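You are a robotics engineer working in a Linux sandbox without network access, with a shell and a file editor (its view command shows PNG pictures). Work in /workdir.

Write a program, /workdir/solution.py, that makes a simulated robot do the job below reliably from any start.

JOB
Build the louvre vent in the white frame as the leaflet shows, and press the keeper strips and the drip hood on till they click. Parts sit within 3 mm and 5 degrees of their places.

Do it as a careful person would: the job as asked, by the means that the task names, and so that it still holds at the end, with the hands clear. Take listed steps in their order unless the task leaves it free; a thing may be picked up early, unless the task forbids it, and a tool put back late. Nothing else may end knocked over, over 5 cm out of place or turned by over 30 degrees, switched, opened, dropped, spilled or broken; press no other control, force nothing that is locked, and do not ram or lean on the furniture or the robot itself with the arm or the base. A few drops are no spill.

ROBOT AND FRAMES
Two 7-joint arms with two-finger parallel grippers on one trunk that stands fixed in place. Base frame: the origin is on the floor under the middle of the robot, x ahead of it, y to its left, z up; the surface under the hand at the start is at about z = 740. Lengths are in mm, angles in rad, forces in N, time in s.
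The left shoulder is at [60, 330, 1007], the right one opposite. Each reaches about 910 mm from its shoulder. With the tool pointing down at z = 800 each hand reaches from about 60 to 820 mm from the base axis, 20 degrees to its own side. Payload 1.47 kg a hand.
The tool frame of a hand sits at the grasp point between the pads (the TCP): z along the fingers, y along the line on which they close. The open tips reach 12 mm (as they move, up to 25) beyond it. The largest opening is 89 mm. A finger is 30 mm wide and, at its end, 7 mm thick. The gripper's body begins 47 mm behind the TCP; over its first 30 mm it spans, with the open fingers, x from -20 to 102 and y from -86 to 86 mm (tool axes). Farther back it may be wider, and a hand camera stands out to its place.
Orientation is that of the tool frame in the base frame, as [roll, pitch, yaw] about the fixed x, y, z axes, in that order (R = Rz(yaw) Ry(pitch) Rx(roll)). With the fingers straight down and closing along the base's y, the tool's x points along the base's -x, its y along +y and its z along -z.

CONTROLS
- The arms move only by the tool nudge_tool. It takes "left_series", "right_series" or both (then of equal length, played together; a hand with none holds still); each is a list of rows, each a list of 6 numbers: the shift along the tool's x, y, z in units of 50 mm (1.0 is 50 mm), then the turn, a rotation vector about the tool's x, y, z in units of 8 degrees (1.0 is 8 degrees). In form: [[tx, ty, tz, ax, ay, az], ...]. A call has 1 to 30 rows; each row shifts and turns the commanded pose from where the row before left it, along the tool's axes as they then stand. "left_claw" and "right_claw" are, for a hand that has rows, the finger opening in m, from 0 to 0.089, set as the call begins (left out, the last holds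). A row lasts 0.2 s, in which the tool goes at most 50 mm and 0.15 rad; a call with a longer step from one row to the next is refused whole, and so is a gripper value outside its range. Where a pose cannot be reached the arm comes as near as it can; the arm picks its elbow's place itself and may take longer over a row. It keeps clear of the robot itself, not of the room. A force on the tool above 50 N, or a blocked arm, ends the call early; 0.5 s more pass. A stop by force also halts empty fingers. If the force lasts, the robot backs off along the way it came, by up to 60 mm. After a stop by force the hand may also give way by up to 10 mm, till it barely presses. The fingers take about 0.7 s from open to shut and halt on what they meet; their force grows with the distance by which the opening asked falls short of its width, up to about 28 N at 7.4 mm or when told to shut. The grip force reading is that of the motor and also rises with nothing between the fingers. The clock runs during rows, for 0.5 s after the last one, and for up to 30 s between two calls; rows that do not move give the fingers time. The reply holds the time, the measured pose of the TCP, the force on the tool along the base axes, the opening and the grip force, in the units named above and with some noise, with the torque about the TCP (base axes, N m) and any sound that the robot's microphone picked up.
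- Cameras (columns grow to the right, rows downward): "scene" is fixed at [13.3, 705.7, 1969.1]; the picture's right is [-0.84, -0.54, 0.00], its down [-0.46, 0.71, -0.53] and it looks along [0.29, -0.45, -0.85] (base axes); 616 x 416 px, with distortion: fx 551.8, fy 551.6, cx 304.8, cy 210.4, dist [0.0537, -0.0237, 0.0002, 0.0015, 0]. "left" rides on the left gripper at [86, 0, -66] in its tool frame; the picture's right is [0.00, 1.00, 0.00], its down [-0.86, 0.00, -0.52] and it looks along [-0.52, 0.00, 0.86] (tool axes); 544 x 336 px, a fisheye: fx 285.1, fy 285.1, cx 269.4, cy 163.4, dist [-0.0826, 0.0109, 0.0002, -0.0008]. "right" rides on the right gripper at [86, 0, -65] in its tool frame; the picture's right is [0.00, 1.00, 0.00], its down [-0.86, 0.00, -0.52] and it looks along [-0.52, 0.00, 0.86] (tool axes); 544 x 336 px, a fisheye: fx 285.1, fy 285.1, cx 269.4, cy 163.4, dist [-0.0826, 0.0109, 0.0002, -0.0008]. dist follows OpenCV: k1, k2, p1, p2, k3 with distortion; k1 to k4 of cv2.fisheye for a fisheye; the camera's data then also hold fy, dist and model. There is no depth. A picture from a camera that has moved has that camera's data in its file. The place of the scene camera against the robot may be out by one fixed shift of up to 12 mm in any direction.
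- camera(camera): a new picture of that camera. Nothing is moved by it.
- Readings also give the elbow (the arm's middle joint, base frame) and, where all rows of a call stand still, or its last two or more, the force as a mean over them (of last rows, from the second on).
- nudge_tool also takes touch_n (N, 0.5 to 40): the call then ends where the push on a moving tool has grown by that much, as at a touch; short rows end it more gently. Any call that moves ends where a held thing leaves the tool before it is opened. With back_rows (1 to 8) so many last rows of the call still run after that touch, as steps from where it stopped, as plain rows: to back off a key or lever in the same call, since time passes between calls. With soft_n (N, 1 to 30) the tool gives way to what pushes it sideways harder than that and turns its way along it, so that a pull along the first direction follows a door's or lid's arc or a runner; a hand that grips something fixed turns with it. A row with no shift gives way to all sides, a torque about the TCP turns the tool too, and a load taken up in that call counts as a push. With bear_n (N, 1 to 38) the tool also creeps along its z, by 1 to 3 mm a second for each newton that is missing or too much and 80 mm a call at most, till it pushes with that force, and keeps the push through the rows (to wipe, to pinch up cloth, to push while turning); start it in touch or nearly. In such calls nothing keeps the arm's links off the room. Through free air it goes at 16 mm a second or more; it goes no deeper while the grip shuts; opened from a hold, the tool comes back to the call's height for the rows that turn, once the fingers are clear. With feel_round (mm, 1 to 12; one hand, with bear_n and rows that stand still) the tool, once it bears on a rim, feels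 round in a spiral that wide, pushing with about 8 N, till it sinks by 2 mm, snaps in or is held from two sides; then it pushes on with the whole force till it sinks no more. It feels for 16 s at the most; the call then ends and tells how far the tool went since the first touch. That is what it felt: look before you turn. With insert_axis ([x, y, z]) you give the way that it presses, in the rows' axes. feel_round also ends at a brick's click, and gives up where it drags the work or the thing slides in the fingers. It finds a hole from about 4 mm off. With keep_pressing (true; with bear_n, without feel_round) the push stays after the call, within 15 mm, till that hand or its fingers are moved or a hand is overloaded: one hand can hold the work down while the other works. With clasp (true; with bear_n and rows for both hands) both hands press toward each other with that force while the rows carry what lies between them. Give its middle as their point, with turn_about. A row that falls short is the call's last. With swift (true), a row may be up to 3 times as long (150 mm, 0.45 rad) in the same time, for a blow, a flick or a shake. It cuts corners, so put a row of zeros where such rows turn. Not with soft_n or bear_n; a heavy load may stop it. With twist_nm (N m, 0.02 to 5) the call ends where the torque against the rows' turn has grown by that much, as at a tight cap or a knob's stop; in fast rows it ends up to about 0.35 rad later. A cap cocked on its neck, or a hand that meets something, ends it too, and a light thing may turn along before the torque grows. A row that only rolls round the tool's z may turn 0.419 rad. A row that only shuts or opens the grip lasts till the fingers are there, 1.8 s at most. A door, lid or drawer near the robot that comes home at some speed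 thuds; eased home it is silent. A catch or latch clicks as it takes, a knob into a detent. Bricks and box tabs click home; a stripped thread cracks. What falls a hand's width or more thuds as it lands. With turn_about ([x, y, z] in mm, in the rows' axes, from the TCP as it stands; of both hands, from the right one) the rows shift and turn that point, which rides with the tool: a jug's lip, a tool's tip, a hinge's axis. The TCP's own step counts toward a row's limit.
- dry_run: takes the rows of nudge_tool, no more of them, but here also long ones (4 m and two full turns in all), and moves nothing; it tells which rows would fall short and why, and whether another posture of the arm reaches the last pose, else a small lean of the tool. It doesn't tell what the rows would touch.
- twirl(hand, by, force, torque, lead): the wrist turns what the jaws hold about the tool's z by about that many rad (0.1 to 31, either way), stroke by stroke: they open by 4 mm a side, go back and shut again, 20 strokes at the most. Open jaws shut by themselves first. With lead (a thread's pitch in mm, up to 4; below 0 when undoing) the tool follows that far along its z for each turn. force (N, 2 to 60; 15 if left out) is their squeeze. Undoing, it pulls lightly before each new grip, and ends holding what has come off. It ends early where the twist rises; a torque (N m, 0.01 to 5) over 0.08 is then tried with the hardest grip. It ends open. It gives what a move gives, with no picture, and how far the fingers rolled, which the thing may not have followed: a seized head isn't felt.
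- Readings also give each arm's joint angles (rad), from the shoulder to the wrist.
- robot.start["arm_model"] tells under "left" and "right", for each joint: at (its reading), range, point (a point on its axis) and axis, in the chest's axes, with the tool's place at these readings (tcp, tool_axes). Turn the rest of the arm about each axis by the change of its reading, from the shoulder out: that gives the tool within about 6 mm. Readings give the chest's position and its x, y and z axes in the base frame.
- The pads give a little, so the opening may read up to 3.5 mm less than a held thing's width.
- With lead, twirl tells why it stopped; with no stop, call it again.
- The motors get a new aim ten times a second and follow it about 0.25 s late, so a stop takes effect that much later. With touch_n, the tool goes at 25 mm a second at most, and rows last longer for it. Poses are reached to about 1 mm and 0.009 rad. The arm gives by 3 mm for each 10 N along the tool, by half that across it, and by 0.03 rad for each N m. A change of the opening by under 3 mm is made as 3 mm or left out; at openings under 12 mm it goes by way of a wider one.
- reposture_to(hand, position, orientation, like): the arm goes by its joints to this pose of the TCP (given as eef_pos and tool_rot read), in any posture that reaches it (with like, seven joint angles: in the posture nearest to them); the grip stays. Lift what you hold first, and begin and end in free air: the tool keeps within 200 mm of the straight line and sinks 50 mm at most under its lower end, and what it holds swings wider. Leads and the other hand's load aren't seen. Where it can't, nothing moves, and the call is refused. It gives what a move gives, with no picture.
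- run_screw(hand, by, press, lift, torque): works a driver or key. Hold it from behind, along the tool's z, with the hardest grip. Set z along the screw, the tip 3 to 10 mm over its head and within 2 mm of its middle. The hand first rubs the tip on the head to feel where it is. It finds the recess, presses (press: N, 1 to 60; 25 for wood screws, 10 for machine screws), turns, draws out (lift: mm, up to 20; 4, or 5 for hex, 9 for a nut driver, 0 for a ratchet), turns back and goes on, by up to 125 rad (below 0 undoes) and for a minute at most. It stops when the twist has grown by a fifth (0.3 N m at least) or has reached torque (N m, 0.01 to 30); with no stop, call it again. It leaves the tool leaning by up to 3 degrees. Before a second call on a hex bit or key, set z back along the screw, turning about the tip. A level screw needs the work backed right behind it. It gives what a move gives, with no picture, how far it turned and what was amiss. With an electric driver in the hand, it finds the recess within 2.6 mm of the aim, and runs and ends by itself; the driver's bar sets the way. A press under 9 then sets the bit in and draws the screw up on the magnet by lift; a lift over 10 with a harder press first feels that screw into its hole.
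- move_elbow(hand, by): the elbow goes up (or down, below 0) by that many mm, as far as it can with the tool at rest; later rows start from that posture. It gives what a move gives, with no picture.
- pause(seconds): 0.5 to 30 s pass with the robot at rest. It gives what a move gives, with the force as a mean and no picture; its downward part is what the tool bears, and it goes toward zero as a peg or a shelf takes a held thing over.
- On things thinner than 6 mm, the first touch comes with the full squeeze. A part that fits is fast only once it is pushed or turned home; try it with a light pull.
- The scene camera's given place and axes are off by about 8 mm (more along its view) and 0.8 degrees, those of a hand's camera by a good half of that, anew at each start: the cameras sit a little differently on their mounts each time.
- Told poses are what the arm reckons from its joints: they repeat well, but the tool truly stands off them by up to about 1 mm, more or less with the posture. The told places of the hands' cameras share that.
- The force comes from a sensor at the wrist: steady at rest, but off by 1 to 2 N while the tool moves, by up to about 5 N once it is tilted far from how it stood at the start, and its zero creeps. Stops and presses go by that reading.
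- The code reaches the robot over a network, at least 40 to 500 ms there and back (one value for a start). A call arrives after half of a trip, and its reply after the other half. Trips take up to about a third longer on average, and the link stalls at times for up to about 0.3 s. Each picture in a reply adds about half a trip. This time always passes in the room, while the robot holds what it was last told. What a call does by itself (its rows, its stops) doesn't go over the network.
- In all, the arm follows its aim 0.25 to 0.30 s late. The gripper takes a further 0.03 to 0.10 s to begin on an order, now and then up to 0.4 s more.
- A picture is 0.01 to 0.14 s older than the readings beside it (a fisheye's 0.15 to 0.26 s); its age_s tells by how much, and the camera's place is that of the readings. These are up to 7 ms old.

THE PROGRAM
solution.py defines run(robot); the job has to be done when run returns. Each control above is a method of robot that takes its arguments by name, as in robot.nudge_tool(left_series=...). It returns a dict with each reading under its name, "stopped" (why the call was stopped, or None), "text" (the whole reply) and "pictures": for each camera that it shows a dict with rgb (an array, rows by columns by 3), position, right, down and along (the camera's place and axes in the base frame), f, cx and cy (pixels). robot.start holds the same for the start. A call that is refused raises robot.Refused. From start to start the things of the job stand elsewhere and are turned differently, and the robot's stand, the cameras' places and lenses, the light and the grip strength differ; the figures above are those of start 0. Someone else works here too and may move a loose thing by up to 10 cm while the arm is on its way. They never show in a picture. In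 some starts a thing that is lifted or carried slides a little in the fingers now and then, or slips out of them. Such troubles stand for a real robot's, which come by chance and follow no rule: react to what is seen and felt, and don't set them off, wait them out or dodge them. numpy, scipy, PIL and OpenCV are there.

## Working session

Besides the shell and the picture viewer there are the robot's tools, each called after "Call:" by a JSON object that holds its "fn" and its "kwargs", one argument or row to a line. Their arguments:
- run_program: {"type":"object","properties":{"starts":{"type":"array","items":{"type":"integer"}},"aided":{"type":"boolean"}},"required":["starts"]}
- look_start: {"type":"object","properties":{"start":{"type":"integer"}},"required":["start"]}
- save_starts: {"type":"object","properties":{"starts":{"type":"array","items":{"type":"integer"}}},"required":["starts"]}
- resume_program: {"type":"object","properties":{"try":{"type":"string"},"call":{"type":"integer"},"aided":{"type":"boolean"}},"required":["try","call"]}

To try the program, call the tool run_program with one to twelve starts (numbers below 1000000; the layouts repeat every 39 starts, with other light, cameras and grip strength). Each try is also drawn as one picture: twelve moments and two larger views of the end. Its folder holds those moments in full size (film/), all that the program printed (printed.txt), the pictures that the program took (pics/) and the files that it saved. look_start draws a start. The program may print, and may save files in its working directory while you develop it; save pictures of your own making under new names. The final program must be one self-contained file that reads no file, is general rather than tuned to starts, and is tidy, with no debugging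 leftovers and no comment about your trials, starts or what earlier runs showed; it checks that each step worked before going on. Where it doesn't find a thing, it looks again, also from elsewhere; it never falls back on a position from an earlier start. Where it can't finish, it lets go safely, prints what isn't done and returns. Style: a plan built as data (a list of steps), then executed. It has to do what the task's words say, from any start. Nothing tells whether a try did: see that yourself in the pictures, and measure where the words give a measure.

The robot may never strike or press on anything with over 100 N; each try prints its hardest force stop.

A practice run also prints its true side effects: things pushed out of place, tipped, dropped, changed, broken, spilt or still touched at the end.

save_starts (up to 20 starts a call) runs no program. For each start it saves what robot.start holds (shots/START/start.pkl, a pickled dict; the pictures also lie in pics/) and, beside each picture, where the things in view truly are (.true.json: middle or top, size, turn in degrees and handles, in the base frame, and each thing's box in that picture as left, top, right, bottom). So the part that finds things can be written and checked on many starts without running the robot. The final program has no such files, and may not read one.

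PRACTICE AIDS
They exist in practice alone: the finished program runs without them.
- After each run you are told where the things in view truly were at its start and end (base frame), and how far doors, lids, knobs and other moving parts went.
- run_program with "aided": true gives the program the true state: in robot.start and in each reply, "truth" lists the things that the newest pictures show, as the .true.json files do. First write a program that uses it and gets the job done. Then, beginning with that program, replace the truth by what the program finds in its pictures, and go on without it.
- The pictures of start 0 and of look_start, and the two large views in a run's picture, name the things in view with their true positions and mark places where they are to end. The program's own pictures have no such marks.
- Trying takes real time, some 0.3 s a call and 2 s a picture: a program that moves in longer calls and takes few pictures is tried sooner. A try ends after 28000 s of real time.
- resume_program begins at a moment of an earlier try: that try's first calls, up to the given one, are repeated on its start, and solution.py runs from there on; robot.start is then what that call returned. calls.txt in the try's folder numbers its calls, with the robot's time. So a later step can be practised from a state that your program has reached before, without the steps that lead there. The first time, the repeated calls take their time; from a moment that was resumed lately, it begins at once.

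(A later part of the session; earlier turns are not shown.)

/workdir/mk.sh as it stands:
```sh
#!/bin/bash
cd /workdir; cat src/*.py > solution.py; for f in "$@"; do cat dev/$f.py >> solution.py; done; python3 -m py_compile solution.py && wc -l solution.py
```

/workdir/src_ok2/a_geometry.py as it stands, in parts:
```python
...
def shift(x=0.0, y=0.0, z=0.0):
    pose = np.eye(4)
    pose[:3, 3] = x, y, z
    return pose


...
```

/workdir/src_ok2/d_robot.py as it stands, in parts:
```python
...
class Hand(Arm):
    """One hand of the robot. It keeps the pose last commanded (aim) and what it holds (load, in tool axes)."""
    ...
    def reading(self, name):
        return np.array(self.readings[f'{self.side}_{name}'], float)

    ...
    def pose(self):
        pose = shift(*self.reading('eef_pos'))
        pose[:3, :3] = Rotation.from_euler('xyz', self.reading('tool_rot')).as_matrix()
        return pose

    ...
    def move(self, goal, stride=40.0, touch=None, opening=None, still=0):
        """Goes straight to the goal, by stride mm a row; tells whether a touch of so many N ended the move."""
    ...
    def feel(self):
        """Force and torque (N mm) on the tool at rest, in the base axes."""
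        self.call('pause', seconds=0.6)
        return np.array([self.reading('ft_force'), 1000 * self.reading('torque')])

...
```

```bash
cd /workdir && cut -c1-220 runs/037_start71/log.txt | sed -n '/keeper strip onto the left/,$p' | head -90
```

```text
393 == press a keeper strip onto the left comb t 776.4
393  plan (765.6 429.8 740.4|85.9) left grasp(-2 0 31|lean -15 0|yaw -0) lean 0 0.5s
398  confirm True [-0.26 -0.6   0.   -0.  ] sup [0.93 0.55 0.93 0.55 0.38] 0.90 173
405  picked gap 18.8 grip 27.8
408  measure frame [0.27 0.01 0.26 0.02] sup 0.97 gap 18.8
413    at [ 0.27 -0.36  1.44] F [0.5 0.1 2.6] M [-0. 10. -0.]
414     heard: snap F [0.1 0.2 0.9]
414  lead_in -> None [ 0.03 -0.11  0.25] F [0.1 0.2 0.9]
422   stroke 28 N short -0.4 [ 0.   0.  12.4]
427   stroke 28 N short -0.6 [70.   0.  12.4]
432   stroke 28 N short -0.5 [-70.    0.   12.4]
432 == press a keeper strip onto the right comb t 852.2
432  plan (918.6 470.1 740.4|5.1) left grasp(-32 0 31|lean -45 0|yaw -0) lean 0 0.2s
437  confirm True [-1.24  1.24  0.    0.  ] sup [0.92 0.92 0.5  0.47 0.5 ] 0.79 173
445  picked gap 18.8 grip 27.7
447     route 14 detour 6 [ 1.27  0.59 -0.88  2.08 -0.56 -0.02  1.2 ]
449  measure frame [ 0.08  0.3  -0.02 -0.04] sup 0.92 gap 18.8
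454    at [ 0.31 -0.15  1.55] F [-0.7  0.4  3.2] M [ 10. -90.   0.]
455  lead_in -> -89.97489536168825 [ 1.18 -0.99  1.22] F [-7.3  2.2 19.2]
459  measure frame [ 0.11  0.06  0.03 -0.01] sup 0.96 gap 18.8
464    at [ 0.54 -0.11  1.5 ] F [-0.2  0.2  3.1] M [ 10. -80.   0.]
465  lead_in -> -79.97959405397766 [ 1.26 -0.76  1.23] F [-6.2  2.2 19.2]
469  measure frame [ 0.18  0.17 -0.01 -0.04] sup 0.98 gap 18.8
474    at [ 0.35 -0.7   1.68] F [-0.2  0.4  3.4] M [-70. -80. -60.]
475  lead_in -> -80.17165066762783 [ 0.87 -1.14  1.21] F [-5.8  1.9 19.5]
479  measure frame [ 0.09  0.1  -0.    0.01] sup 0.93 gap 18.8
484    at [-0.28  0.5   1.33] F [ 0.5 -0.1  2.7] M [  20. -150.   10.]
485  lead_in -> -149.96909225292808 [ 0.68 -0.07  0.9 ] F [-5.7  1.9 19. ]
489  measure frame [0.2  0.32 0.02 0.01] sup 0.94 gap 18.8
494    at [ 0.42 -0.8   1.41] F [ 0.2 -1.   3. ] M [-120. -130.  -80.]
495     heard: snap F [-0.4 -2.4 -0.4]
495  lead_in -> None [ 0.85 -1.65  0.24] F [-0.4 -2.4 -0.4]
504   stroke 28 N short -0.3 [ 0.   0.  12.4]
509   stroke 28 N short -0.4 [70.   0.  12.4]
514   stroke 28 N short -0.2 [-70.    0.   12.4]
514 == press the drip hood onto the far wall t 1004.9
514  plan (817.6 -28.9 740.4|75.3) right grasp(-6 3 29|lean -40 17|yaw -25) (817.6 -28.9 740.4|75.3) 1.1s
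520  confirm True [ 0.9   0.18  0.   -0.  ] sup [0.98 0.4  0.42 0.53 0.48] 0.96 178
529  slid to (819.3 -28.7 740.4|50.6) gap 23.2
529  plan (819.3 -28.7 740.4|50.6) right grasp(-7 0 29|lean -45 0|yaw -0) (755.4 -185.2 740.4|50.6) > (486.4 -184.7 740.4|-0.1) 1.3s
534  confirm True [-62.    -2.7    0.     4.84] sup [0.68 0.47 0.43 0.46 0.34] 0.42 166
534  plan (782.1 -78.3 740.4|55.4) right grasp(-0 0 30|lean -30 0|yaw -0) (755.3 -220.2 740.4|55.4) > (486.3 -219.7 740.4|-0.1) 1.4s
538  confirm True [50.22 -0.11  0.   -0.02] sup [0.8  0.61 0.59 0.57 0.58] 0.58 166
538  plan (810.7 -37.0 740.4|55.4) right grasp(-7 0 29|lean -45 0|yaw -0) (755.4 -185.2 740.4|55.4) > (486.4 -184.7 740.4|-0.1) 1.3s
542  confirm True [11.87  0.03  0.    0.05] sup [0.98 0.36 0.67 0.38 0.66] 0.83 166
542  plan (817.4 -27.2 740.4|55.4) right grasp(-7 0 29|lean -45 0|yaw -0) (755.4 -185.2 740.4|55.4) > (486.4 -184.7 740.4|-0.1) 1.4s
546  confirm True [-0.23 -0.14  0.    0.  ] sup [0.99 0.32 0.64 0.34 0.64] 0.98 166
558  slid to (488.1 -184.4 740.4|0.0) gap 24.8
558  plan (488.1 -184.4 740.4|0.0) left grasp(-48 0 17|lean -15 -0|yaw 180) lean 8 0.4s
564  confirm True [-0.66 -0.01  0.    0.  ] sup [0.95 0.47 0.45 0.58 0.64] 0.85 166
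571  picked gap 24.8 grip 27.5
572     REFUSED left [ 0.45  0.7   0.17  1.09 -0.11  1.23 -0.15] -> [0.11 0.93 0.06 0.97 0.22 1.07 1.6 ] it found no way there; nothing moved
574     route 3 detour 2 [0.12 0.94 0.03 0.97 0.24 1.08 1.58]
576  measure load [-0.89  0.1  -0.68  0.67  0.74  0.23] sup [0.77 0.65 0.62] frame [-0.46  0.34 -0.2  -0.02] sup 0.88 gap 24.8
583    at [ 0.5  -0.11  2.54] F [-0.2  -0.    0.71] M [-20. -30.   4.]
583  lead_in -> None [ 0.5  -0.11  2.54] F [ 0.   0.3 -0.3]
591   stroke 35 N short 1.2 [ 0.  -7.5 14.7]
596   stroke 35 N short 0.5 [45.  -7.5 14.7]
601   stroke 35 N short 0.6 [-45.   -7.5  14.7]
606   stroke 35 N short 1.4 [ 0.  -7.5 14.7]
611   stroke 35 N short 0.6 [45.  -7.5 14.7]
616   stroke 35 N short 0.6 [-45.   -7.5  14.7]
621   stroke 35 N short 1.4 [ 0.  -7.5 14.7]
626   stroke 35 N short 0.6 [45.  -7.5 14.7]
631   stroke 35 N short 0.5 [-45.   -7.5  14.7]
631    TROUBLE in attempt the drip hood is not in its seat
631 == press the drip hood onto the far wall t 1263.8
631    TROUBLE in plan_carry the drip hood cannot be reached
631 == press the drip hood onto the far wall t 1263.8
631    TROUBLE in plan_carry the drip hood cannot be reached
631 == press the drip hood onto the far wall t 1263.8
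631    TROUBLE in plan_carry the drip hood cannot be reached
633 end: cpu 67 wall 525
```

```bash
cd /workdir && for s in 44 56; do cut -c1-220 runs/037_start$s/log.txt | sed -n '/keeper strip onto the left/,$p' | head -70; done; grep -h "heard" runs/0[23]*/log.txt | cut -c1-100 | head -70
```

```text
395 == press a keeper strip onto the left comb t 710.2
395  plan (788.2 375.2 739.2|89.3) left grasp(-6 3 29|lean -40 17|yaw -25) (788.2 375.2 739.2|89.3) 2.9s
401  confirm True [0.05 0.24 0.   0.  ] sup [0.85 0.5  0.85 0.5  0.27] 0.79 173
410  slid to (789.8 375.0 739.2|64.5) gap 18.7
410  plan (789.8 375.0 739.2|64.5) left grasp(-3 0 32|lean -30 0|yaw -0) lean 0 0.7s
415  confirm True [ 0.62  0.38  0.   -0.  ] sup [0.9  0.48 0.9  0.48 0.26] 0.88 173
422  picked gap 18.7 grip 27.7
423     STOP stopped (left hand): the held thing left the tool; the commanded pose is now the measured one
423    TROUBLE in swing_to the left hand was stopped: stopped (left hand): the held thing left the tool; the commanded pose is now the measured one
424 == press a keeper strip onto the left comb t 763.2
424  plan (609.4 384.3 739.2|94.8) left grasp(0 0 28|lean -0 -0|yaw 180) lean 0 1.3s
428  confirm True [ 0.48 -0.09  0.   -0.  ] sup [0.81 0.46 0.81 0.46 0.34] 0.85 173
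435  picked gap 18.7 grip 28.4
438  measure frame [-0.17  0.35  0.48  0.  ] sup 0.76 gap 18.7
444    at [-0.23  0.18  1.32] F [ 0.2 -0.1  3.1] M [-10.  10.  10.]
445     heard: snap F [-0.1  1.   1.1]
445  lead_in -> None [-0.13 -0.28  0.22] F [-0.1  1.   1.1]
453   stroke 28 N short 0.2 [-0.  -0.  12.4]
458   stroke 28 N short -0.2 [70.  -0.  12.4]
460     other posture [-0.44 -0.05  0.82  2.39  0.05  0.79  0.34] [-0.2  -0.04  0.58  2.39  0.03  0.78  0.36]
463   stroke 28 N short 0.2 [-70.    0.   12.4]
463 == press a keeper strip onto the right comb t 829.6
474 search keeper strip 3 0.2s 0.86(754.4 335.4 739.2|38.2)
474  plan (754.4 335.4 739.2|38.2) left grasp(-2 0 31|lean -15 -0|yaw 180) lean 0 0.9s
477  confirm True [ 0.44 -0.36  0.   -0.  ] sup [0.85 0.46 0.85 0.46 0.28] 0.84 173
484  picked gap 18.7 grip 27.8
488  measure frame [ 0.02  0.71 -0.15 -0.04] sup 0.88 gap 18.7
494    at [-0.21  0.84  1.74] F [ 1.1 -0.7  4.1] M [-20. -40. -10.]
495     heard: snap F [0.3 1.4 0. ]
495  lead_in -> None [-0.45  0.55  0.65] F [0.3 1.4 0. ]
503   stroke 28 N short 0.7 [-0.   0.  12.4]
508   stroke 28 N short 0.5 [70.   0.  12.4]
513   stroke 28 N short 0.6 [-70.    0.   12.4]
513 == press the drip hood onto the far wall t 916.5
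513  plan (689.0 -172.0 739.2|94.9) right grasp(0 0 26|lean 0 -0|yaw -0) (336.3 -269.9 739.2|-0.1) 3.1s
519  confirm True [-0.   0.1  0.   0. ] sup [0.97 0.42 0.69 0.44 0.7 ] 0.97 166
529  slid to (367.9 -262.9 739.2|5.1) gap 12.8
529  plan (367.9 -262.9 739.2|5.1) left grasp(0 0 26|lean 0 -0|yaw -0) (336.3 -234.9 739.2|-0.1) 4.0s
535  confirm True [ 2.22  8.15  0.   -0.42] sup [0.59 0.83 0.62 0.82 0.35] 0.62 166
535  plan (369.4 -254.5 739.2|4.7) left grasp(0 0 26|lean 0 -0|yaw -0) (336.3 -234.9 739.2|-0.1) 3.9s
538  confirm True [-0.05 -0.05  0.    0.  ] sup [0.92 0.34 0.32 0.43 0.67] 0.84 166
546  slid to (338.5 -235.9 739.2|0.0) gap 25.2
546  plan (338.5 -235.9 739.2|0.0) left grasp(-45 0 14|lean 0 -0|yaw -0) lean 0 0.9s
551  confirm True [-2.86  0.72  0.   -0.  ] sup [0.86 0.32 0.58 0.36 0.58] 0.86 166
558  picked gap 24.8 grip 28.1
561  measure load [-0.98  0.58 -1.04  3.97  0.27 -0.15] sup [0.81 0.8  0.79] frame [ 0.06 -0.   -0.05 -0.  ] sup 0.53 gap 24.8
567    at [0.91 0.28 3.34] F [-0.3 -0.3  1.4] M [ 40. -70. -30.]
567  lead_in -> None [0.91 0.28 3.34] F [0.2 1.1 0.8]
574     heard: snap F [0.3 1.1 2.2]
575   stroke 35 N short 0.8 [ 0.  -7.5 14.7]
580   stroke 35 N short 0.9 [45.  -7.5 14.7]
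585   stroke 35 N short 1.0 [-45.   -7.5  14.7]
587 end: cpu 81 wall 494
376 == press a keeper strip onto the left comb t 689.2
376  plan (680.2 298.1 740.0|75.1) left grasp(0 0 28|lean 0 -0|yaw -0) lean 0 1.5s
381  confirm True [ 0.27  0.48  0.   -0.  ] sup [0.99 0.49 0.99 0.49 0.3 ] 1.00 173
388  picked gap 18.7 grip 27.6
391  measure frame [ 0.24 -0.08  0.28  0.04] sup 0.96 gap 18.7
397    at [-0.25 -0.13  1.32] F [0.3 0.  3.5] M [-20. -30. -10.]
398     heard: snap F [-0.9  0.7  1. ]
398  lead_in -> None [-0.14  0.27  0.02] F [-0.9  0.7  1. ]
406   stroke 28 N short -0.1 [ 0.   0.  12.4]
411   stroke 28 N short -0.2 [70.  -0.  12.4]
416   stroke 28 N short -0.2 [-70.    0.   12.4]
416 == press a keeper strip onto the right comb t 761.6
416  plan (716.2 26.7 740.0|87.0) left grasp(89 0 34|lean 15 -0|yaw 180) (475.3 -295.2 740.0|119.9) 3.4s
421  confirm True [-0.37  0.9   0.    0.  ] sup [0.92 0.6  0.92 0.6  0.44] 0.89 180
429  picked gap 18.7 grip 28.0
434  plan (475.3 -295.2 740.0|119.9) right grasp(0 0 28|lean -0 -0|yaw 180) lean 0 1.5s
440  confirm True [ 0.64  0.66  0.   -0.  ] sup [0.85 0.51 0.85 0.51 0.41] 0.88 173
447  picked gap 18.7 grip 28.6
450  measure frame [ 0.24  0.   -0.01 -0.03] sup 0.63 gap 18.7
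455    at [-0.45 -0.06  1.41] F [-0.   0.3  3.2] M [-40.  30. -10.]
456     heard: snap F [-0.9 -0.9  0.3]
456  lead_in -> None [-0.62 -0.46  0.31] F [-0.9 -0.9  0.3]
464   stroke 28 N short 0.0 [ 0.   0.  12.4]
469   stroke 28 N short 0.1 [70.   0.  12.4]
474   stroke 28 N short 0.2 [-70.    0.   12.4]
474 == press the drip hood onto the far wall t 876.5
474  plan (737.3 -255.8 740.0|99.8) right grasp(0 0 26|lean 0 -0|yaw -0) (386.4 -250.0 740.0|-0.1) 3.0s
479  confirm True [-0.   -0.56  0.   -0.  ] sup [0.96 0.39 0.37 0.43 0.6 ] 0.96 166
489  slid to (396.3 -247.5 740.0|-0.1) gap 17.3
489  plan (396.3 -247.5 740.0|-0.1) left grasp(-54 0 14|lean -0 -0|yaw 180) lean 0 0.6s
495  confirm True [-1.31  5.69  0.   -0.48] sup [0.57 0.97 0.58 0.97 0.41] 0.34 166
502  picked gap 24.8 grip 27.8
505  measure load [ 0.86  0.35  0.02 -0.97  0.07  0.05] sup [0.66 0.57 0.38] frame [ 0.12  0.11 -0.1   0.03] sup 0.97 gap 24.8
510    at [0.1  0.15 2.2 ] F [ 0.3 -2.5  2. ] M [-120.  -90.   30.]
510  lead_in -> None [0.1  0.15 2.2 ] F [-2.3 -0.7  1.5]
517     heard: snap F [ 0.6 -0.8  1.6]
518   stroke 35 N short 0.7 [ 0.  -7.5 14.7]
523   stroke 35 N short 0.6 [45.  -7.5 14.7]
528   stroke 35 N short 0.7 [-45.   -7.5  14.7]
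530 end: cpu 68 wall 450
601     heard: snap F [-0.8 -0.4  1.6]
462     heard: snap F [-0.4  0.1  1.2]
501     heard: snap F [-5.7  2.8 21.3]
704     heard: snap F [ 0.9 -0.9  2.1]
 96     heard: thud F [-1.6 -1.7 -0.2]
274     heard: snap F [-0.7  0.8  1.5]
415     heard: snap F [-0.2 -0.1  0.9]
445     heard: snap F [-0.1  1.   1.1]
495     heard: snap F [0.3 1.4 0. ]
574     heard: snap F [0.3 1.1 2.2]
398     heard: snap F [-0.9  0.7  1. ]
456     heard: snap F [-0.9 -0.9  0.3]
517     heard: snap F [ 0.6 -0.8  1.6]
414     heard: snap F [0.1 0.2 0.9]
495     heard: snap F [-0.4 -2.4 -0.4]
```

View /workdir/runs/037_start71/film.png

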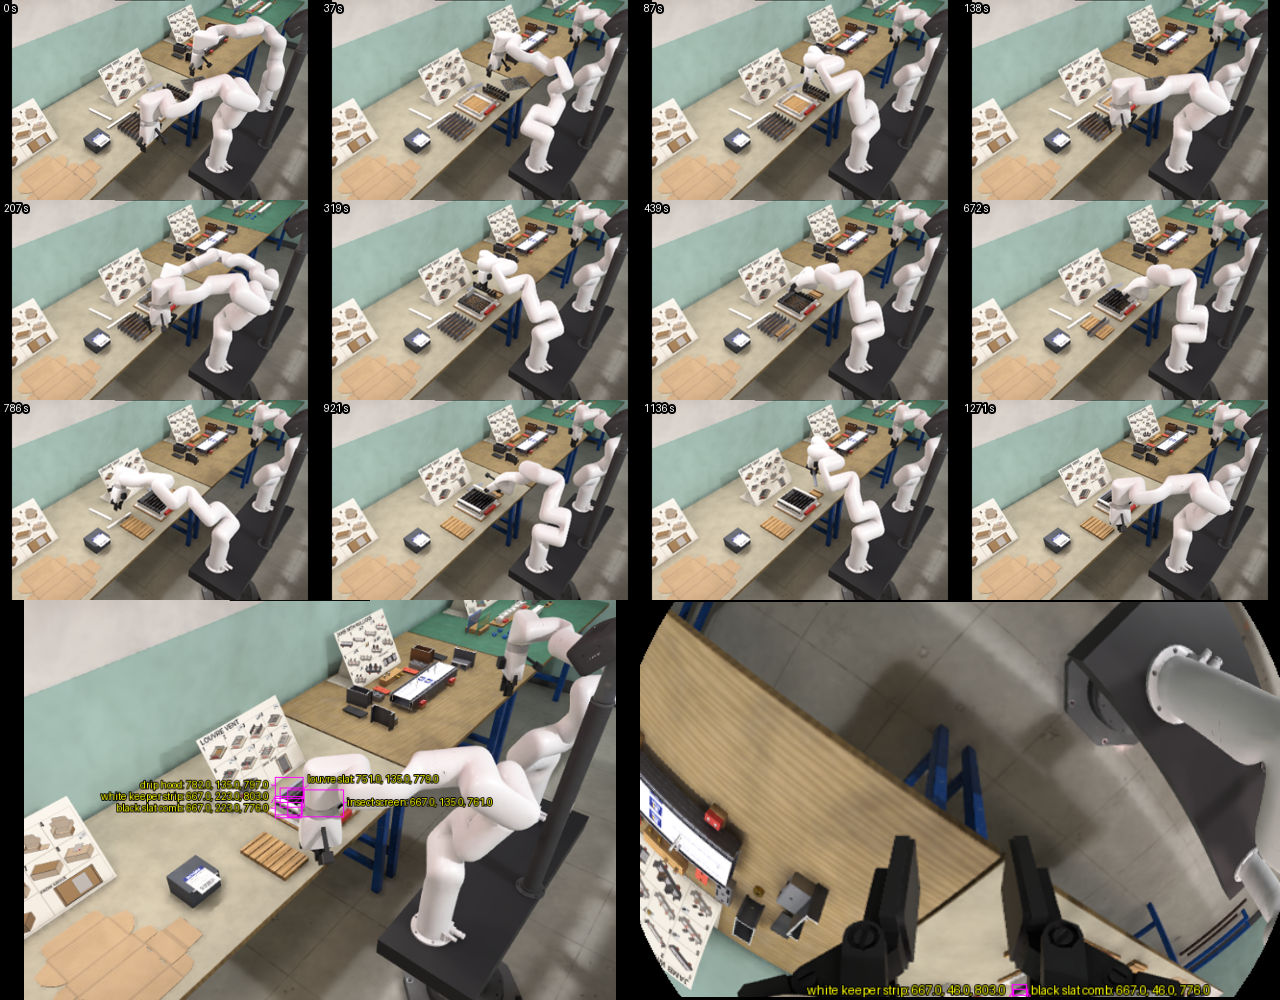

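```bash
cd /workdir && ls runs/037_start71; sed -n '586,594p' runs/037_start71/calls.txt | cut -c1-400; grep -rh "row's line" --include=*.txt runs | cut -c1-600 | sort | uniq -c | sort -rn | head -5; cat dev/hood.py dev/only.py
```

```text
calls.txt
film
film.png
log.txt
pics
printed.txt
rec.pkl
solution.py
586 1160.3 s nudge_tool
587 1161.8 s nudge_tool
588 1164.3 s reposture_to
589 1165.6 s nudge_tool
590 1170.9 s nudge_tool
591 1172.9 s nudge_tool
592 1174.2 s nudge_tool
593 1175.9 s reposture_to
594 1177.2 s nudge_tool
      1 left go [350. 300. 745.] err [0.  0.4 6.8] rot [-0.   -0.    0.11] F [-0.3, 0.2, 0.8] gap 88.8 stopped in row 20 (left hand): the force on the tool changed by as much as was asked; the commanded pose now lies on the row's line, as far along as the tool got t 88.9
      1 left go [350. 300. 745.] err [-0.4 -0.2 18.9] rot [0. 0. 0.] F [-0.3, 0.2, 1.1] gap 40.0 stopped in row 13 (left hand): the force on the tool changed by as much as was asked; the commanded pose now lies on the row's line, as far along as the tool got t 80.3
      1 left go [350. 300. 745.] err [-0.2  0.3 12.1] rot [0. 0. 0.] F [0.1, 0.1, 0.6] gap 14.0 stopped in row 16 (left hand): the force on the tool changed by as much as was asked; the commanded pose now lies on the row's line, as far along as the tool got t 66.4
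      1 left go [350. 300. 745.] err [ 0.4  0.1 19.9] rot [0. 0. 0.] F [0.1, 0.1, 1.1] gap 24.8 stopped in row 13 (left hand): the force on the tool changed by as much as was asked; the commanded pose now lies on the row's line, as far along as the tool got t 73.3
      1 (["left joints allow a turn about the tool's z of: [0.873, -5.934]", "stopped in row 10 (left hand): the force on the tool changed by as much as was asked; the commanded pose now lies on the row's line, as far along as the tool got"], ["left joints allow a turn about the tool's z of", 'stopped in row 10 (left hand)'])
def settle(self, part, step, clicks):
    if step.kind is not HOOD: return True
    log('clicks so far', self.clicks - clicks)
    for f in (4, 15, 22, 28, 32, 36):
        for along in (0,):
            h = self.press(part, shift(along) @ step.top, f); log('   press', f, along, '%.1f' % h, 'clicks', self.clicks - clicks)
    for along in (45, -45):
        h = self.press(part, shift(along) @ step.top, 34); log('   press', f, along, '%.1f' % h, 'clicks', self.clicks - clicks)
    h = self.press(part, step.top, 4); log('   press', '%.1f' % h, 'clicks', self.clicks - clicks)
    return True
Builder.settle = settle
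_carry_out = Builder.carry_out
ONLY = (0, 1, 2, 12)
Builder.carry_out = lambda b, step: _carry_out(b, step) if any(step is PLAN[i] for i in ONLY) else None
```

```bash
cd /workdir && cat > dev/push1.py <<'E'

def run(robot):
    np.set_printoptions(precision=1, suppress=True, linewidth=200)
    readings = dict(robot.start)
    hands = [Hand(robot, s, readings) for s in ('left', 'right')]
    h = min(hands, key=lambda h: h.pose[2, 3])
    def show(tag): print(tag, h.pose[:3, 3], 'aim', h.aim[:3, 3], 'F', h.reading('ft_force'), 'M', h.reading('torque') * 1000, 'clicks', h.clicks, h.readings['stopped'])
    print(h.side, h.pose[:3, 2], h.joints)
    h.feel(); show('start')
    h.move(shift(z=-30) @ h.aim, stride=2, touch=4); show('touch')
    base = h.aim
    for d in range(2, 30, 2):
        h.move(shift(z=-d) @ base, still=2); show(d)
        if norm(h.reading('ft_force')) > 40 or h.clicks: break
    h.move(base); h.feel(); show('back')
    h.move(shift(z=-25) @ base, stride=2, touch=30); show('touch30')
    h.feel(); show('then')
E
./mk.sh push1
```

```text
1401 solution.py
```

Call:
{"fn": "resume_program", "kwargs": {
  "try": "037_start71",
  "call": 589
}}

```text
start 71: the program ran to its end; ended at 1199 s after 19 calls; force stops 0; side effects: lv hood is still touched; picture: runs/038_start71/film.png
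truly, at the start (base frame, mm): insect screen middle [593.0, -279.0, 748.0], turned 147.0 degrees; black slat comb middle [631.0, -26.0, 767.0], turned -90.0 degrees; black slat comb middle [631.0, -78.0, 767.0], turned -90.0 degrees; louvre slat middle [531.0, 405.0, 764.0], turned -90.0 degrees; louvre slat middle [561.0, 405.0, 764.0], turned -90.0 degrees; louvre slat middle [591.0, 405.0, 764.0], turned -90.0 degrees; louvre slat middle [621.0, 405.0, 764.0], turned -90.0 degrees; louvre slat middle [651.0, 405.0, 764.0], turned -90.0 degrees; louvre slat middle [681.0, 405.0, 764.0], turned -90.0 degrees; louvre slat middle [711.0, 405.0, 764.0], turned -90.0 degrees; white keeper strip middle [766.0, 430.0, 746.0], turned -4.0 degrees; white keeper strip middle [917.0, 471.0, 746.0], turned -84.0 degrees; drip hood middle [818.0, -29.0, 747.0], turned 75.0 degrees
truly, at the end (base frame, mm): insect screen middle [667.0, 135.0, 761.0], turned 90.0 degrees; black slat comb middle [667.0, 46.0, 776.0], turned -90.0 degrees; black slat comb middle [667.0, 223.0, 776.0], turned -90.0 degrees; louvre slat middle [670.0, 134.0, 779.0], turned 90.0 degrees; louvre slat middle [751.0, 135.0, 779.0], turned -90.0 degrees; louvre slat middle [616.0, 135.0, 779.0], turned -90.0 degrees; louvre slat middle [589.0, 134.0, 779.0], turned -90.0 degrees; louvre slat middle [697.0, 134.0, 779.0], turned 90.0 degrees; louvre slat middle [724.0, 134.0, 779.0], turned -90.0 degrees; louvre slat middle [643.0, 135.0, 779.0], turned -90.0 degrees; white keeper strip middle [667.0, 223.0, 803.0], turned -90.0 degrees; white keeper strip middle [666.0, 46.0, 803.0], turned -90.0 degrees; drip hood middle [782.0, 135.0, 796.0], turned -90.0 degrees; leaflet middle [983.0, 129.0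, 873.0], turned -89.0 degrees
truly, parts that move: mailer right inner wall turns from 90 (shut) to 0 (open) degrees: 0 at the start, 0 to 0 on the way, 0 at the end
left [ 0.3 -0.  -1. ] [ 0.3  0.9  0.   1.  -0.1  0.9  0.3]
start [780.8 135.4 852.7] aim [780.9 135.3 852.4] F [ 0.  -0.1 -0.5] M [ 20. -40.  10.] clicks 0 None
touch [780.9 135.2 831.9] aim [780.9 135.3 831.9] F [ 0.3 -0.2  0. ] M [40. 20. 20.] clicks 0 stopped in row 13 (left hand): the force on the tool changed by as much as was asked; the commanded pose now lies on the row's line, as far along as the tool got
2 [781.1 135.1 831.8] aim [780.9 135.3 829.9] F [ 0.1 -0.1  2.2] M [30. 30. 10.] clicks 0 None
4 [781.2 135.1 831.8] aim [780.9 135.3 827.9] F [-2.   0.5  4.7] M [ 60. 110.  10.] clicks 0 None
6 [781.2 135.1 831.7] aim [780.9 135.3 825.9] F [-3.6  0.8  6.9] M [ 90. 160.  20.] clicks 0 None
8 [781.2 135.  831.7] aim [780.9 135.3 823.9] F [-5.2  1.4  9.2] M [ 70. 200.   0.] clicks 0 None
10 [781.2 135.  831.7] aim [780.9 135.3 821.9] F [-6.4  1.8 11.5] M [ 90. 280.   0.] clicks 0 None
12 [781.2 135.  831.6] aim [780.9 135.3 819.9] F [-8.   2.2 13.9] M [100. 340. -10.] clicks 0 None
14 [781.2 135.  831.6] aim [780.9 135.3 817.9] F [-9.5  2.7 16.2] M [110. 390.  10.] clicks 0 None
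16 [781.2 135.  831.5] aim [780.9 135.3 815.9] F [-10.3   2.8  17.3] M [140. 420.  10.] clicks 0 None
18 [781.2 134.9 831.5] aim [780.9 135.3 813.9] F [-11.7   3.4  19.5] M [120. 470. -10.] clicks 0 None
20 [781.2 134.9 831.5] aim [780.9 135.3 811.9] F [-13.2   3.6  21.8] M [160. 530. -20.] clicks 0 None
22 [781.2 134.9 831.4] aim [780.9 135.3 809.9] F [-14.8   4.1  24.3] M [160. 580. -10.] clicks 0 None
24 [781.2 134.6 831.3] aim [780.9 135.3 807.9] F [-16.1   4.4  26.4] M [200. 640. -10.] clicks 0 None
26 [781.3 134.9 830.3] aim [780.9 135.3 805.9] F [-16.8   4.9  27.7] M [160. 690. -20.] clicks 1 None
back [781.1 134.8 832.1] aim [780.9 135.3 831.9] F [ 0.1 -0.2 -0.4] M [ 30. -10.  10.] clicks 1 None
touch30 [781.3 134.9 830.7] aim [780.9 135.3 830.7] F [-0.9  0.2  1.7] M [20.  0.  0.] clicks 1 stopped in row 13 (left hand): the force on the tool changed by as much as was asked; the commanded pose now lies on the row's line, as far along as the tool got
then [781.3 134.9 830.7] aim [780.9 135.3 830.7] F [-0.3  0.2  1.9] M [10.  0.  0.] clicks 1 None
```

Call:
{"fn": "resume_program", "kwargs": {
  "try": "037_start41",
  "call": 465
}}

```text
start 41: the program ran to its end; ended at 824 s after 18 calls; force stops 0; side effects: lv keeper1 is still touched; picture: runs/039_start41/film.png
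truly, at the start (base frame, mm): insect screen middle [458.0, -440.0, 748.0], turned -162.0 degrees; black slat comb middle [481.0, -226.0, 767.0], turned -90.0 degrees; black slat comb middle [360.0, -28.0, 763.0], turned -2.0 degrees; louvre slat middle [381.0, 205.0, 764.0], turned -90.0 degrees; louvre slat middle [411.0, 205.0, 764.0], turned -90.0 degrees; louvre slat middle [441.0, 205.0, 764.0], turned -90.0 degrees; louvre slat middle [471.0, 205.0, 764.0], turned -90.0 degrees; louvre slat middle [501.0, 205.0, 764.0], turned -90.0 degrees; louvre slat middle [531.0, 205.0, 764.0], turned -90.0 degrees; louvre slat middle [561.0, 205.0, 764.0], turned -90.0 degrees; white keeper strip middle [602.0, 220.0, 746.0], turned -2.0 degrees; white keeper strip middle [666.0, 262.0, 746.0], turned -10.0 degrees; drip hood middle [747.0, -405.0, 747.0], turned -26.0 degrees; label middle [529.0, 465.0, 815.0], turned -90.0 degrees; leaflet middle [836.0, 68.0, 873.0], turned -86.0 degrees
truly, at the end (base frame, mm): insect screen middle [516.0, -64.0, 761.0], turned -90.0 degrees; black slat comb middle [517.0, 23.0, 776.0], turned -90.0 degrees; black slat comb middle [515.0, -154.0, 777.0], turned -90.0 degrees; louvre slat middle [546.0, -65.0, 780.0], turned -90.0 degrees; louvre slat middle [519.0, -66.0, 780.0], turned 90.0 degrees; louvre slat middle [573.0, -66.0, 780.0], turned 90.0 degrees; louvre slat middle [600.0, -66.0, 780.0], turned -90.0 degrees; louvre slat middle [492.0, -66.0, 780.0], turned 90.0 degrees; louvre slat middle [465.0, -66.0, 780.0], turned 90.0 degrees; louvre slat middle [438.0, -65.0, 780.0], turned -90.0 degrees; white keeper strip middle [515.0, -154.0, 803.0], turned 90.0 degrees; white keeper strip middle [517.0, 23.0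, 803.0], turned 90.0 degrees; drip hood middle [747.0, -405.0, 747.0], turned -26.0 degrees; leaflet middle [836.0, 68.0, 873.0], turned -86.0 degrees
truly, parts that move: mailer right front ear turns from 90 (shut) to 0 (open) degrees: -0 at the start, -0 to -0 on the way, -0 at the end; mailer right inner wall turns from 90 (shut) to 0 (open) degrees: 0 at the start, 0 to 0 on the way, 0 at the end
left [ 0.7  0.  -0.7] [-1.1 -1.2  2.   1.9  0.7  0.4  0.8]
start [ 458.9 -154.9  833.1] aim [ 458.8 -154.9  833. ] F [-0.3  0.2  0.6] M [ 0. 40. 10.] clicks 0 None
touch [ 458.8 -155.   833. ] aim [ 458.8 -154.9  833. ] F [-0.5  0.2  1.2] M [ 0. 30.  0.] clicks 0 stopped in row 3 (left hand): the force on the tool changed by as much as was asked; the commanded pose now lies on the row's line, as far along as the tool got
2 [ 458.9 -155.   833. ] aim [ 458.8 -154.9  831. ] F [-0.9  0.8  3.7] M [30. 70. 10.] clicks 0 None
4 [ 458.9 -155.1  833. ] aim [ 458.8 -154.9  829. ] F [-1.8  1.6  6.8] M [ 70. 110.   0.] clicks 0 None
6 [ 459.  -155.1  832.9] aim [ 458.8 -154.9  827. ] F [-3.   2.8  9.9] M [110. 120. -10.] clicks 0 None
8 [ 459.2 -155.3  832.9] aim [ 458.8 -154.9  825. ] F [-4.7  3.6 12.8] M [140.   0.   0.] clicks 0 None
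10 [ 459.3 -155.3  832.9] aim [ 458.8 -154.9  823. ] F [-3.9  4.4 15.6] M [160.  40. -30.] clicks 0 None
12 [ 459.4 -155.2  832.6] aim [ 458.8 -154.9  821. ] F [-3.6  3.7 18. ] M [170.  40.   0.] clicks 0 None
14 [ 459.4 -155.2  832.5] aim [ 458.8 -154.9  819. ] F [-4.7  4.7 20.9] M [180.  20. -10.] clicks 0 None
16 [ 459.5 -155.2  832.5] aim [ 458.8 -154.9  817. ] F [-5.3  5.  22.5] M [200.  30.  10.] clicks 0 None
18 [ 460.1 -155.2  829.8] aim [ 458.8 -154.9  815. ] F [-4.8  5.  21.7] M [120. -60.   0.] clicks 0 None
20 [ 460.3 -155.2  829.5] aim [ 458.8 -154.9  813. ] F [-6.5  6.  24.8] M [190. -30.  10.] clicks 0 None
22 [ 460.4 -155.2  829.1] aim [ 458.8 -154.9  811. ] F [-6.   6.7 26.4] M [190. -60.   0.] clicks 0 None
24 [ 460.1 -154.9  828.1] aim [ 458.8 -154.9  809. ] F [-7.3  7.9 28.1] M [240. -50.  20.] clicks 1 None
back [ 459.9 -154.1  829.5] aim [ 458.8 -154.9  833. ] F [ 3.2 -1.2 -4.4] M [-130. -110.  -30.] clicks 1 None
touch30 [ 459.4 -154.9  828. ] aim [ 458.8 -154.9  828. ] F [-0.5  1.1  1.1] M [ -20. -140.  -40.] clicks 1 stopped in row 13 (left hand): the force on the tool changed by as much as was asked; the commanded pose now lies on the row's line, as far along as the tool got
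then [ 459.4 -154.8  828. ] aim [ 458.8 -154.9  828. ] F [2.2 0.9 0.3] M [  20. -200.  -10.] clicks 1 None
```

```bash
cd /workdir && grep -h "REFUSED" runs/0*/log.txt | sed 's/.*-> //' | cut -c1-110 | sort | uniq -c; grep -h "route" runs/0*/log.txt | cut -c5-100 | tail -30; grep -H "STOP\|TROUBLE" runs/0[23]*/log.txt | cut -c1-160
```

```text
      7 [ 0.01  0.63  0.72  1.71  1.92 -0.73 -0.17] it found no way there; nothing moved
     13 [ 0.9   0.96  0.56  1.23  1.76 -1.18 -1.26] it found no way there; nothing moved
      7 [ 1.29  0.91 -0.16  1.16  2.36 -0.92 -1.49] it found no way there; nothing moved
      1 [-0.52 -0.51 -0.19  2.18 -0.09  1.46  1.77] it found no way there; nothing moved
      1 [-0.95  0.7   0.94  1.83  0.28  1.   -1.88] it found no way there; nothing moved
      1 [0.11 0.93 0.06 0.97 0.22 1.07 1.6 ] it found no way there; nothing moved
    route 4 detour 3 [ 0.86  1.05 -0.25  0.84 -0.1   0.95  2.39]
    route 15 detour 0 [-1.02 -1.1   1.87  1.93  0.64  0.46  0.76]
    route 8 detour 0 [-1.03 -1.08  1.88  1.93  0.61  0.46  0.78]
    route 8 detour 0 [-1.03 -1.08  1.88  1.93  0.61  0.46  0.77]
    route 8 detour 0 [ 1.28  0.46 -0.89  2.19  0.46  0.11  1.67]
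    route 14 detour 6 [ 1.27  0.59 -0.88  2.08 -0.56 -0.02  1.2 ]
    route 3 detour 2 [0.12 0.94 0.03 0.97 0.24 1.08 1.58]
runs/022_start1/log.txt:278    TROUBLE in approach no slat is to be found
runs/022_start1/log.txt:681    TROUBLE in build_in the left hand finds no free way
runs/022_start1/log.txt:724    TROUBLE in build_in the left hand finds no free way
runs/022_start1/log.txt:825    TROUBLE in build_in the left hand finds no free way
runs/022_start1/log.txt:850    TROUBLE in build_in the left hand finds no free way
runs/024_start1/log.txt:521    TROUBLE in build_in the keeper strip does not go in
runs/024_start1/log.txt:730    TROUBLE in build_in the keeper strip does not go in
runs/024_start1/log.txt:850    TROUBLE in build_in the keeper strip does not go in
runs/024_start1/log.txt:970    TROUBLE in build_in the keeper strip does not go in
runs/024_start1/log.txt:1090    TROUBLE in build_in the keeper strip does not go in
runs/026_start1/log.txt:369    TROUBLE in stroke the finger tips cannot get at the slat
runs/026_start1/log.txt:444    TROUBLE in build_in the slat does not go in
runs/026_start1/log.txt:525    TROUBLE in build_in the slat does not go in
runs/026_start1/log.txt:604    TROUBLE in build_in the slat does not go in
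runs/027_start1/log.txt:594    TROUBLE in attempt the drip hood is not in its seat
runs/027_start1/log.txt:661    TROUBLE in attempt the drip hood is not in its seat
runs/028_start2/log.txt: 96     STOP stopped (right hand): the held thing left the tool; the commanded pose is now the measured one
runs/028_start2/log.txt: 96    TROUBLE in swing_to the right hand was stopped: stopped (right hand): the held thing left the tool; the commanded pose is now the
runs/028_start2/log.txt:121     STOP stopped in row 4 (right hand): the held thing left the tool; the commanded pose is now the measured one
runs/028_start2/log.txt:121    TROUBLE in lead_in the right hand was stopped: stopped in row 4 (right hand): the held thing left the tool; the commanded pose is
runs/028_start2/log.txt:133    TROUBLE in plan_carry the drip hood cannot be reached
runs/028_start2/log.txt:133    TROUBLE in plan_carry the drip hood cannot be reached
runs/029_start1/log.txt: 98     STOP stopped in row 1 (right hand): the held thing left the tool; the commanded pose is now the measured one
runs/029_start1/log.txt:183     STOP stopped in row 1 (right hand): the held thing left the tool; the commanded pose is now the measured one
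runs/029_start1/log.txt:184     STOP stopped in row 1 (right hand): the held thing left the tool; the commanded pose is now the measured one
runs/030_start1/log.txt:337    TROUBLE in swing_to the right hand finds no free way
runs/030_start1/log.txt:340    TROUBLE in swing_to the right hand finds no free way
runs/030_start1/log.txt:343    TROUBLE in swing_to the right hand finds no free way
runs/030_start1/log.txt:346    TROUBLE in swing_to the right hand finds no free way
runs/031_start1/log.txt: 96     STOP stopped (right hand): the held thing left the tool; the commanded pose is now the measured one
runs/031_start1/log.txt: 96    TROUBLE in swing_to the right hand was stopped: stopped (right hand): the held thing left the tool; the commanded pose is now the
runs/031_start1/log.txt:146    TROUBLE in approach no screen is to be found
runs/031_start1/log.txt:193    TROUBLE in approach no screen is to be found
runs/031_start1/log.txt:240    TROUBLE in approach no screen is to be found
runs/032_start40/log.txt:171     STOP stopped in row 1 (right hand): the held thing left the tool; the commanded pose is now the measured one
runs/032_start40/log.txt:171    TROUBLE in slide the right hand was stopped: stopped in row 1 (right hand): the held thing left the tool; the commanded pose is 
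runs/032_start40/log.txt:172     STOP stopped in row 3 (right hand): the held thing left the tool; the commanded pose is now the measured one
runs/032_start40/log.txt:172    TROUBLE in swing_to the right hand was stopped: stopped in row 3 (right hand): the held thing left the tool; the commanded pose 
runs/032_start40/log.txt:185     STOP stopped in row 1 (right hand): the held thing left the tool; the commanded pose is now the measured one
runs/032_start40/log.txt:185    TROUBLE in slide the right hand was stopped: stopped in row 1 (right hand): the held thing left the tool; the commanded pose is 
runs/032_start40/log.txt:195     STOP stopped in row 1 (right hand): the held thing left the tool; the commanded pose is now the measured one
runs/032_start40/log.txt:195    TROUBLE in slide the right hand was stopped: stopped in row 1 (right hand): the held thing left the tool; the commanded pose is 
runs/032_start40/log.txt:209     STOP stopped in row 1 (right hand): the held thing left the tool; the commanded pose is now the measured one
runs/032_start40/log.txt:209    TROUBLE in slide the right hand was stopped: stopped in row 1 (right hand): the held thing left the tool; the commanded pose is 
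runs/033_start21/log.txt: 95     STOP stopped in row 4 (right hand): the held thing left the tool; the commanded pose is now the measured one
runs/034_start24/log.txt: 94     STOP stopped in row 1 (right hand): the held thing left the tool; the commanded pose is now the measured one
runs/035_start24/log.txt: 95     STOP stopped in row 3 (right hand): the held thing left the tool; the commanded pose is now the measured one
runs/035_start24/log.txt: 96     STOP stopped in row 4 (right hand): the held thing left the tool; the commanded pose is now the measured one
runs/035_start24/log.txt:167     STOP stopped in row 5 (right hand): the held thing left the tool; the commanded pose is now the measured one
runs/037_start41/log.txt:522    TROUBLE in build_in the keeper strip does not go in
runs/037_start41/log.txt:606    TROUBLE in build_in the keeper strip does not go in
runs/037_start41/log.txt:690    TROUBLE in build_in the keeper strip does not go in
runs/037_start41/log.txt:774    TROUBLE in build_in the keeper strip does not go in
runs/037_start44/log.txt:423     STOP stopped (left hand): the held thing left the tool; the commanded pose is now the measured one
runs/037_start44/log.txt:423    TROUBLE in swing_to the left hand was stopped: stopped (left hand): the held thing left the tool; the commanded pose is now the 
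runs/037_start71/log.txt:631    TROUBLE in attempt the drip hood is not in its seat
runs/037_start71/log.txt:631    TROUBLE in plan_carry the drip hood cannot be reached
runs/037_start71/log.txt:631    TROUBLE in plan_carry the drip hood cannot be reached
runs/037_start71/log.txt:631    TROUBLE in plan_carry the drip hood cannot be reached
```

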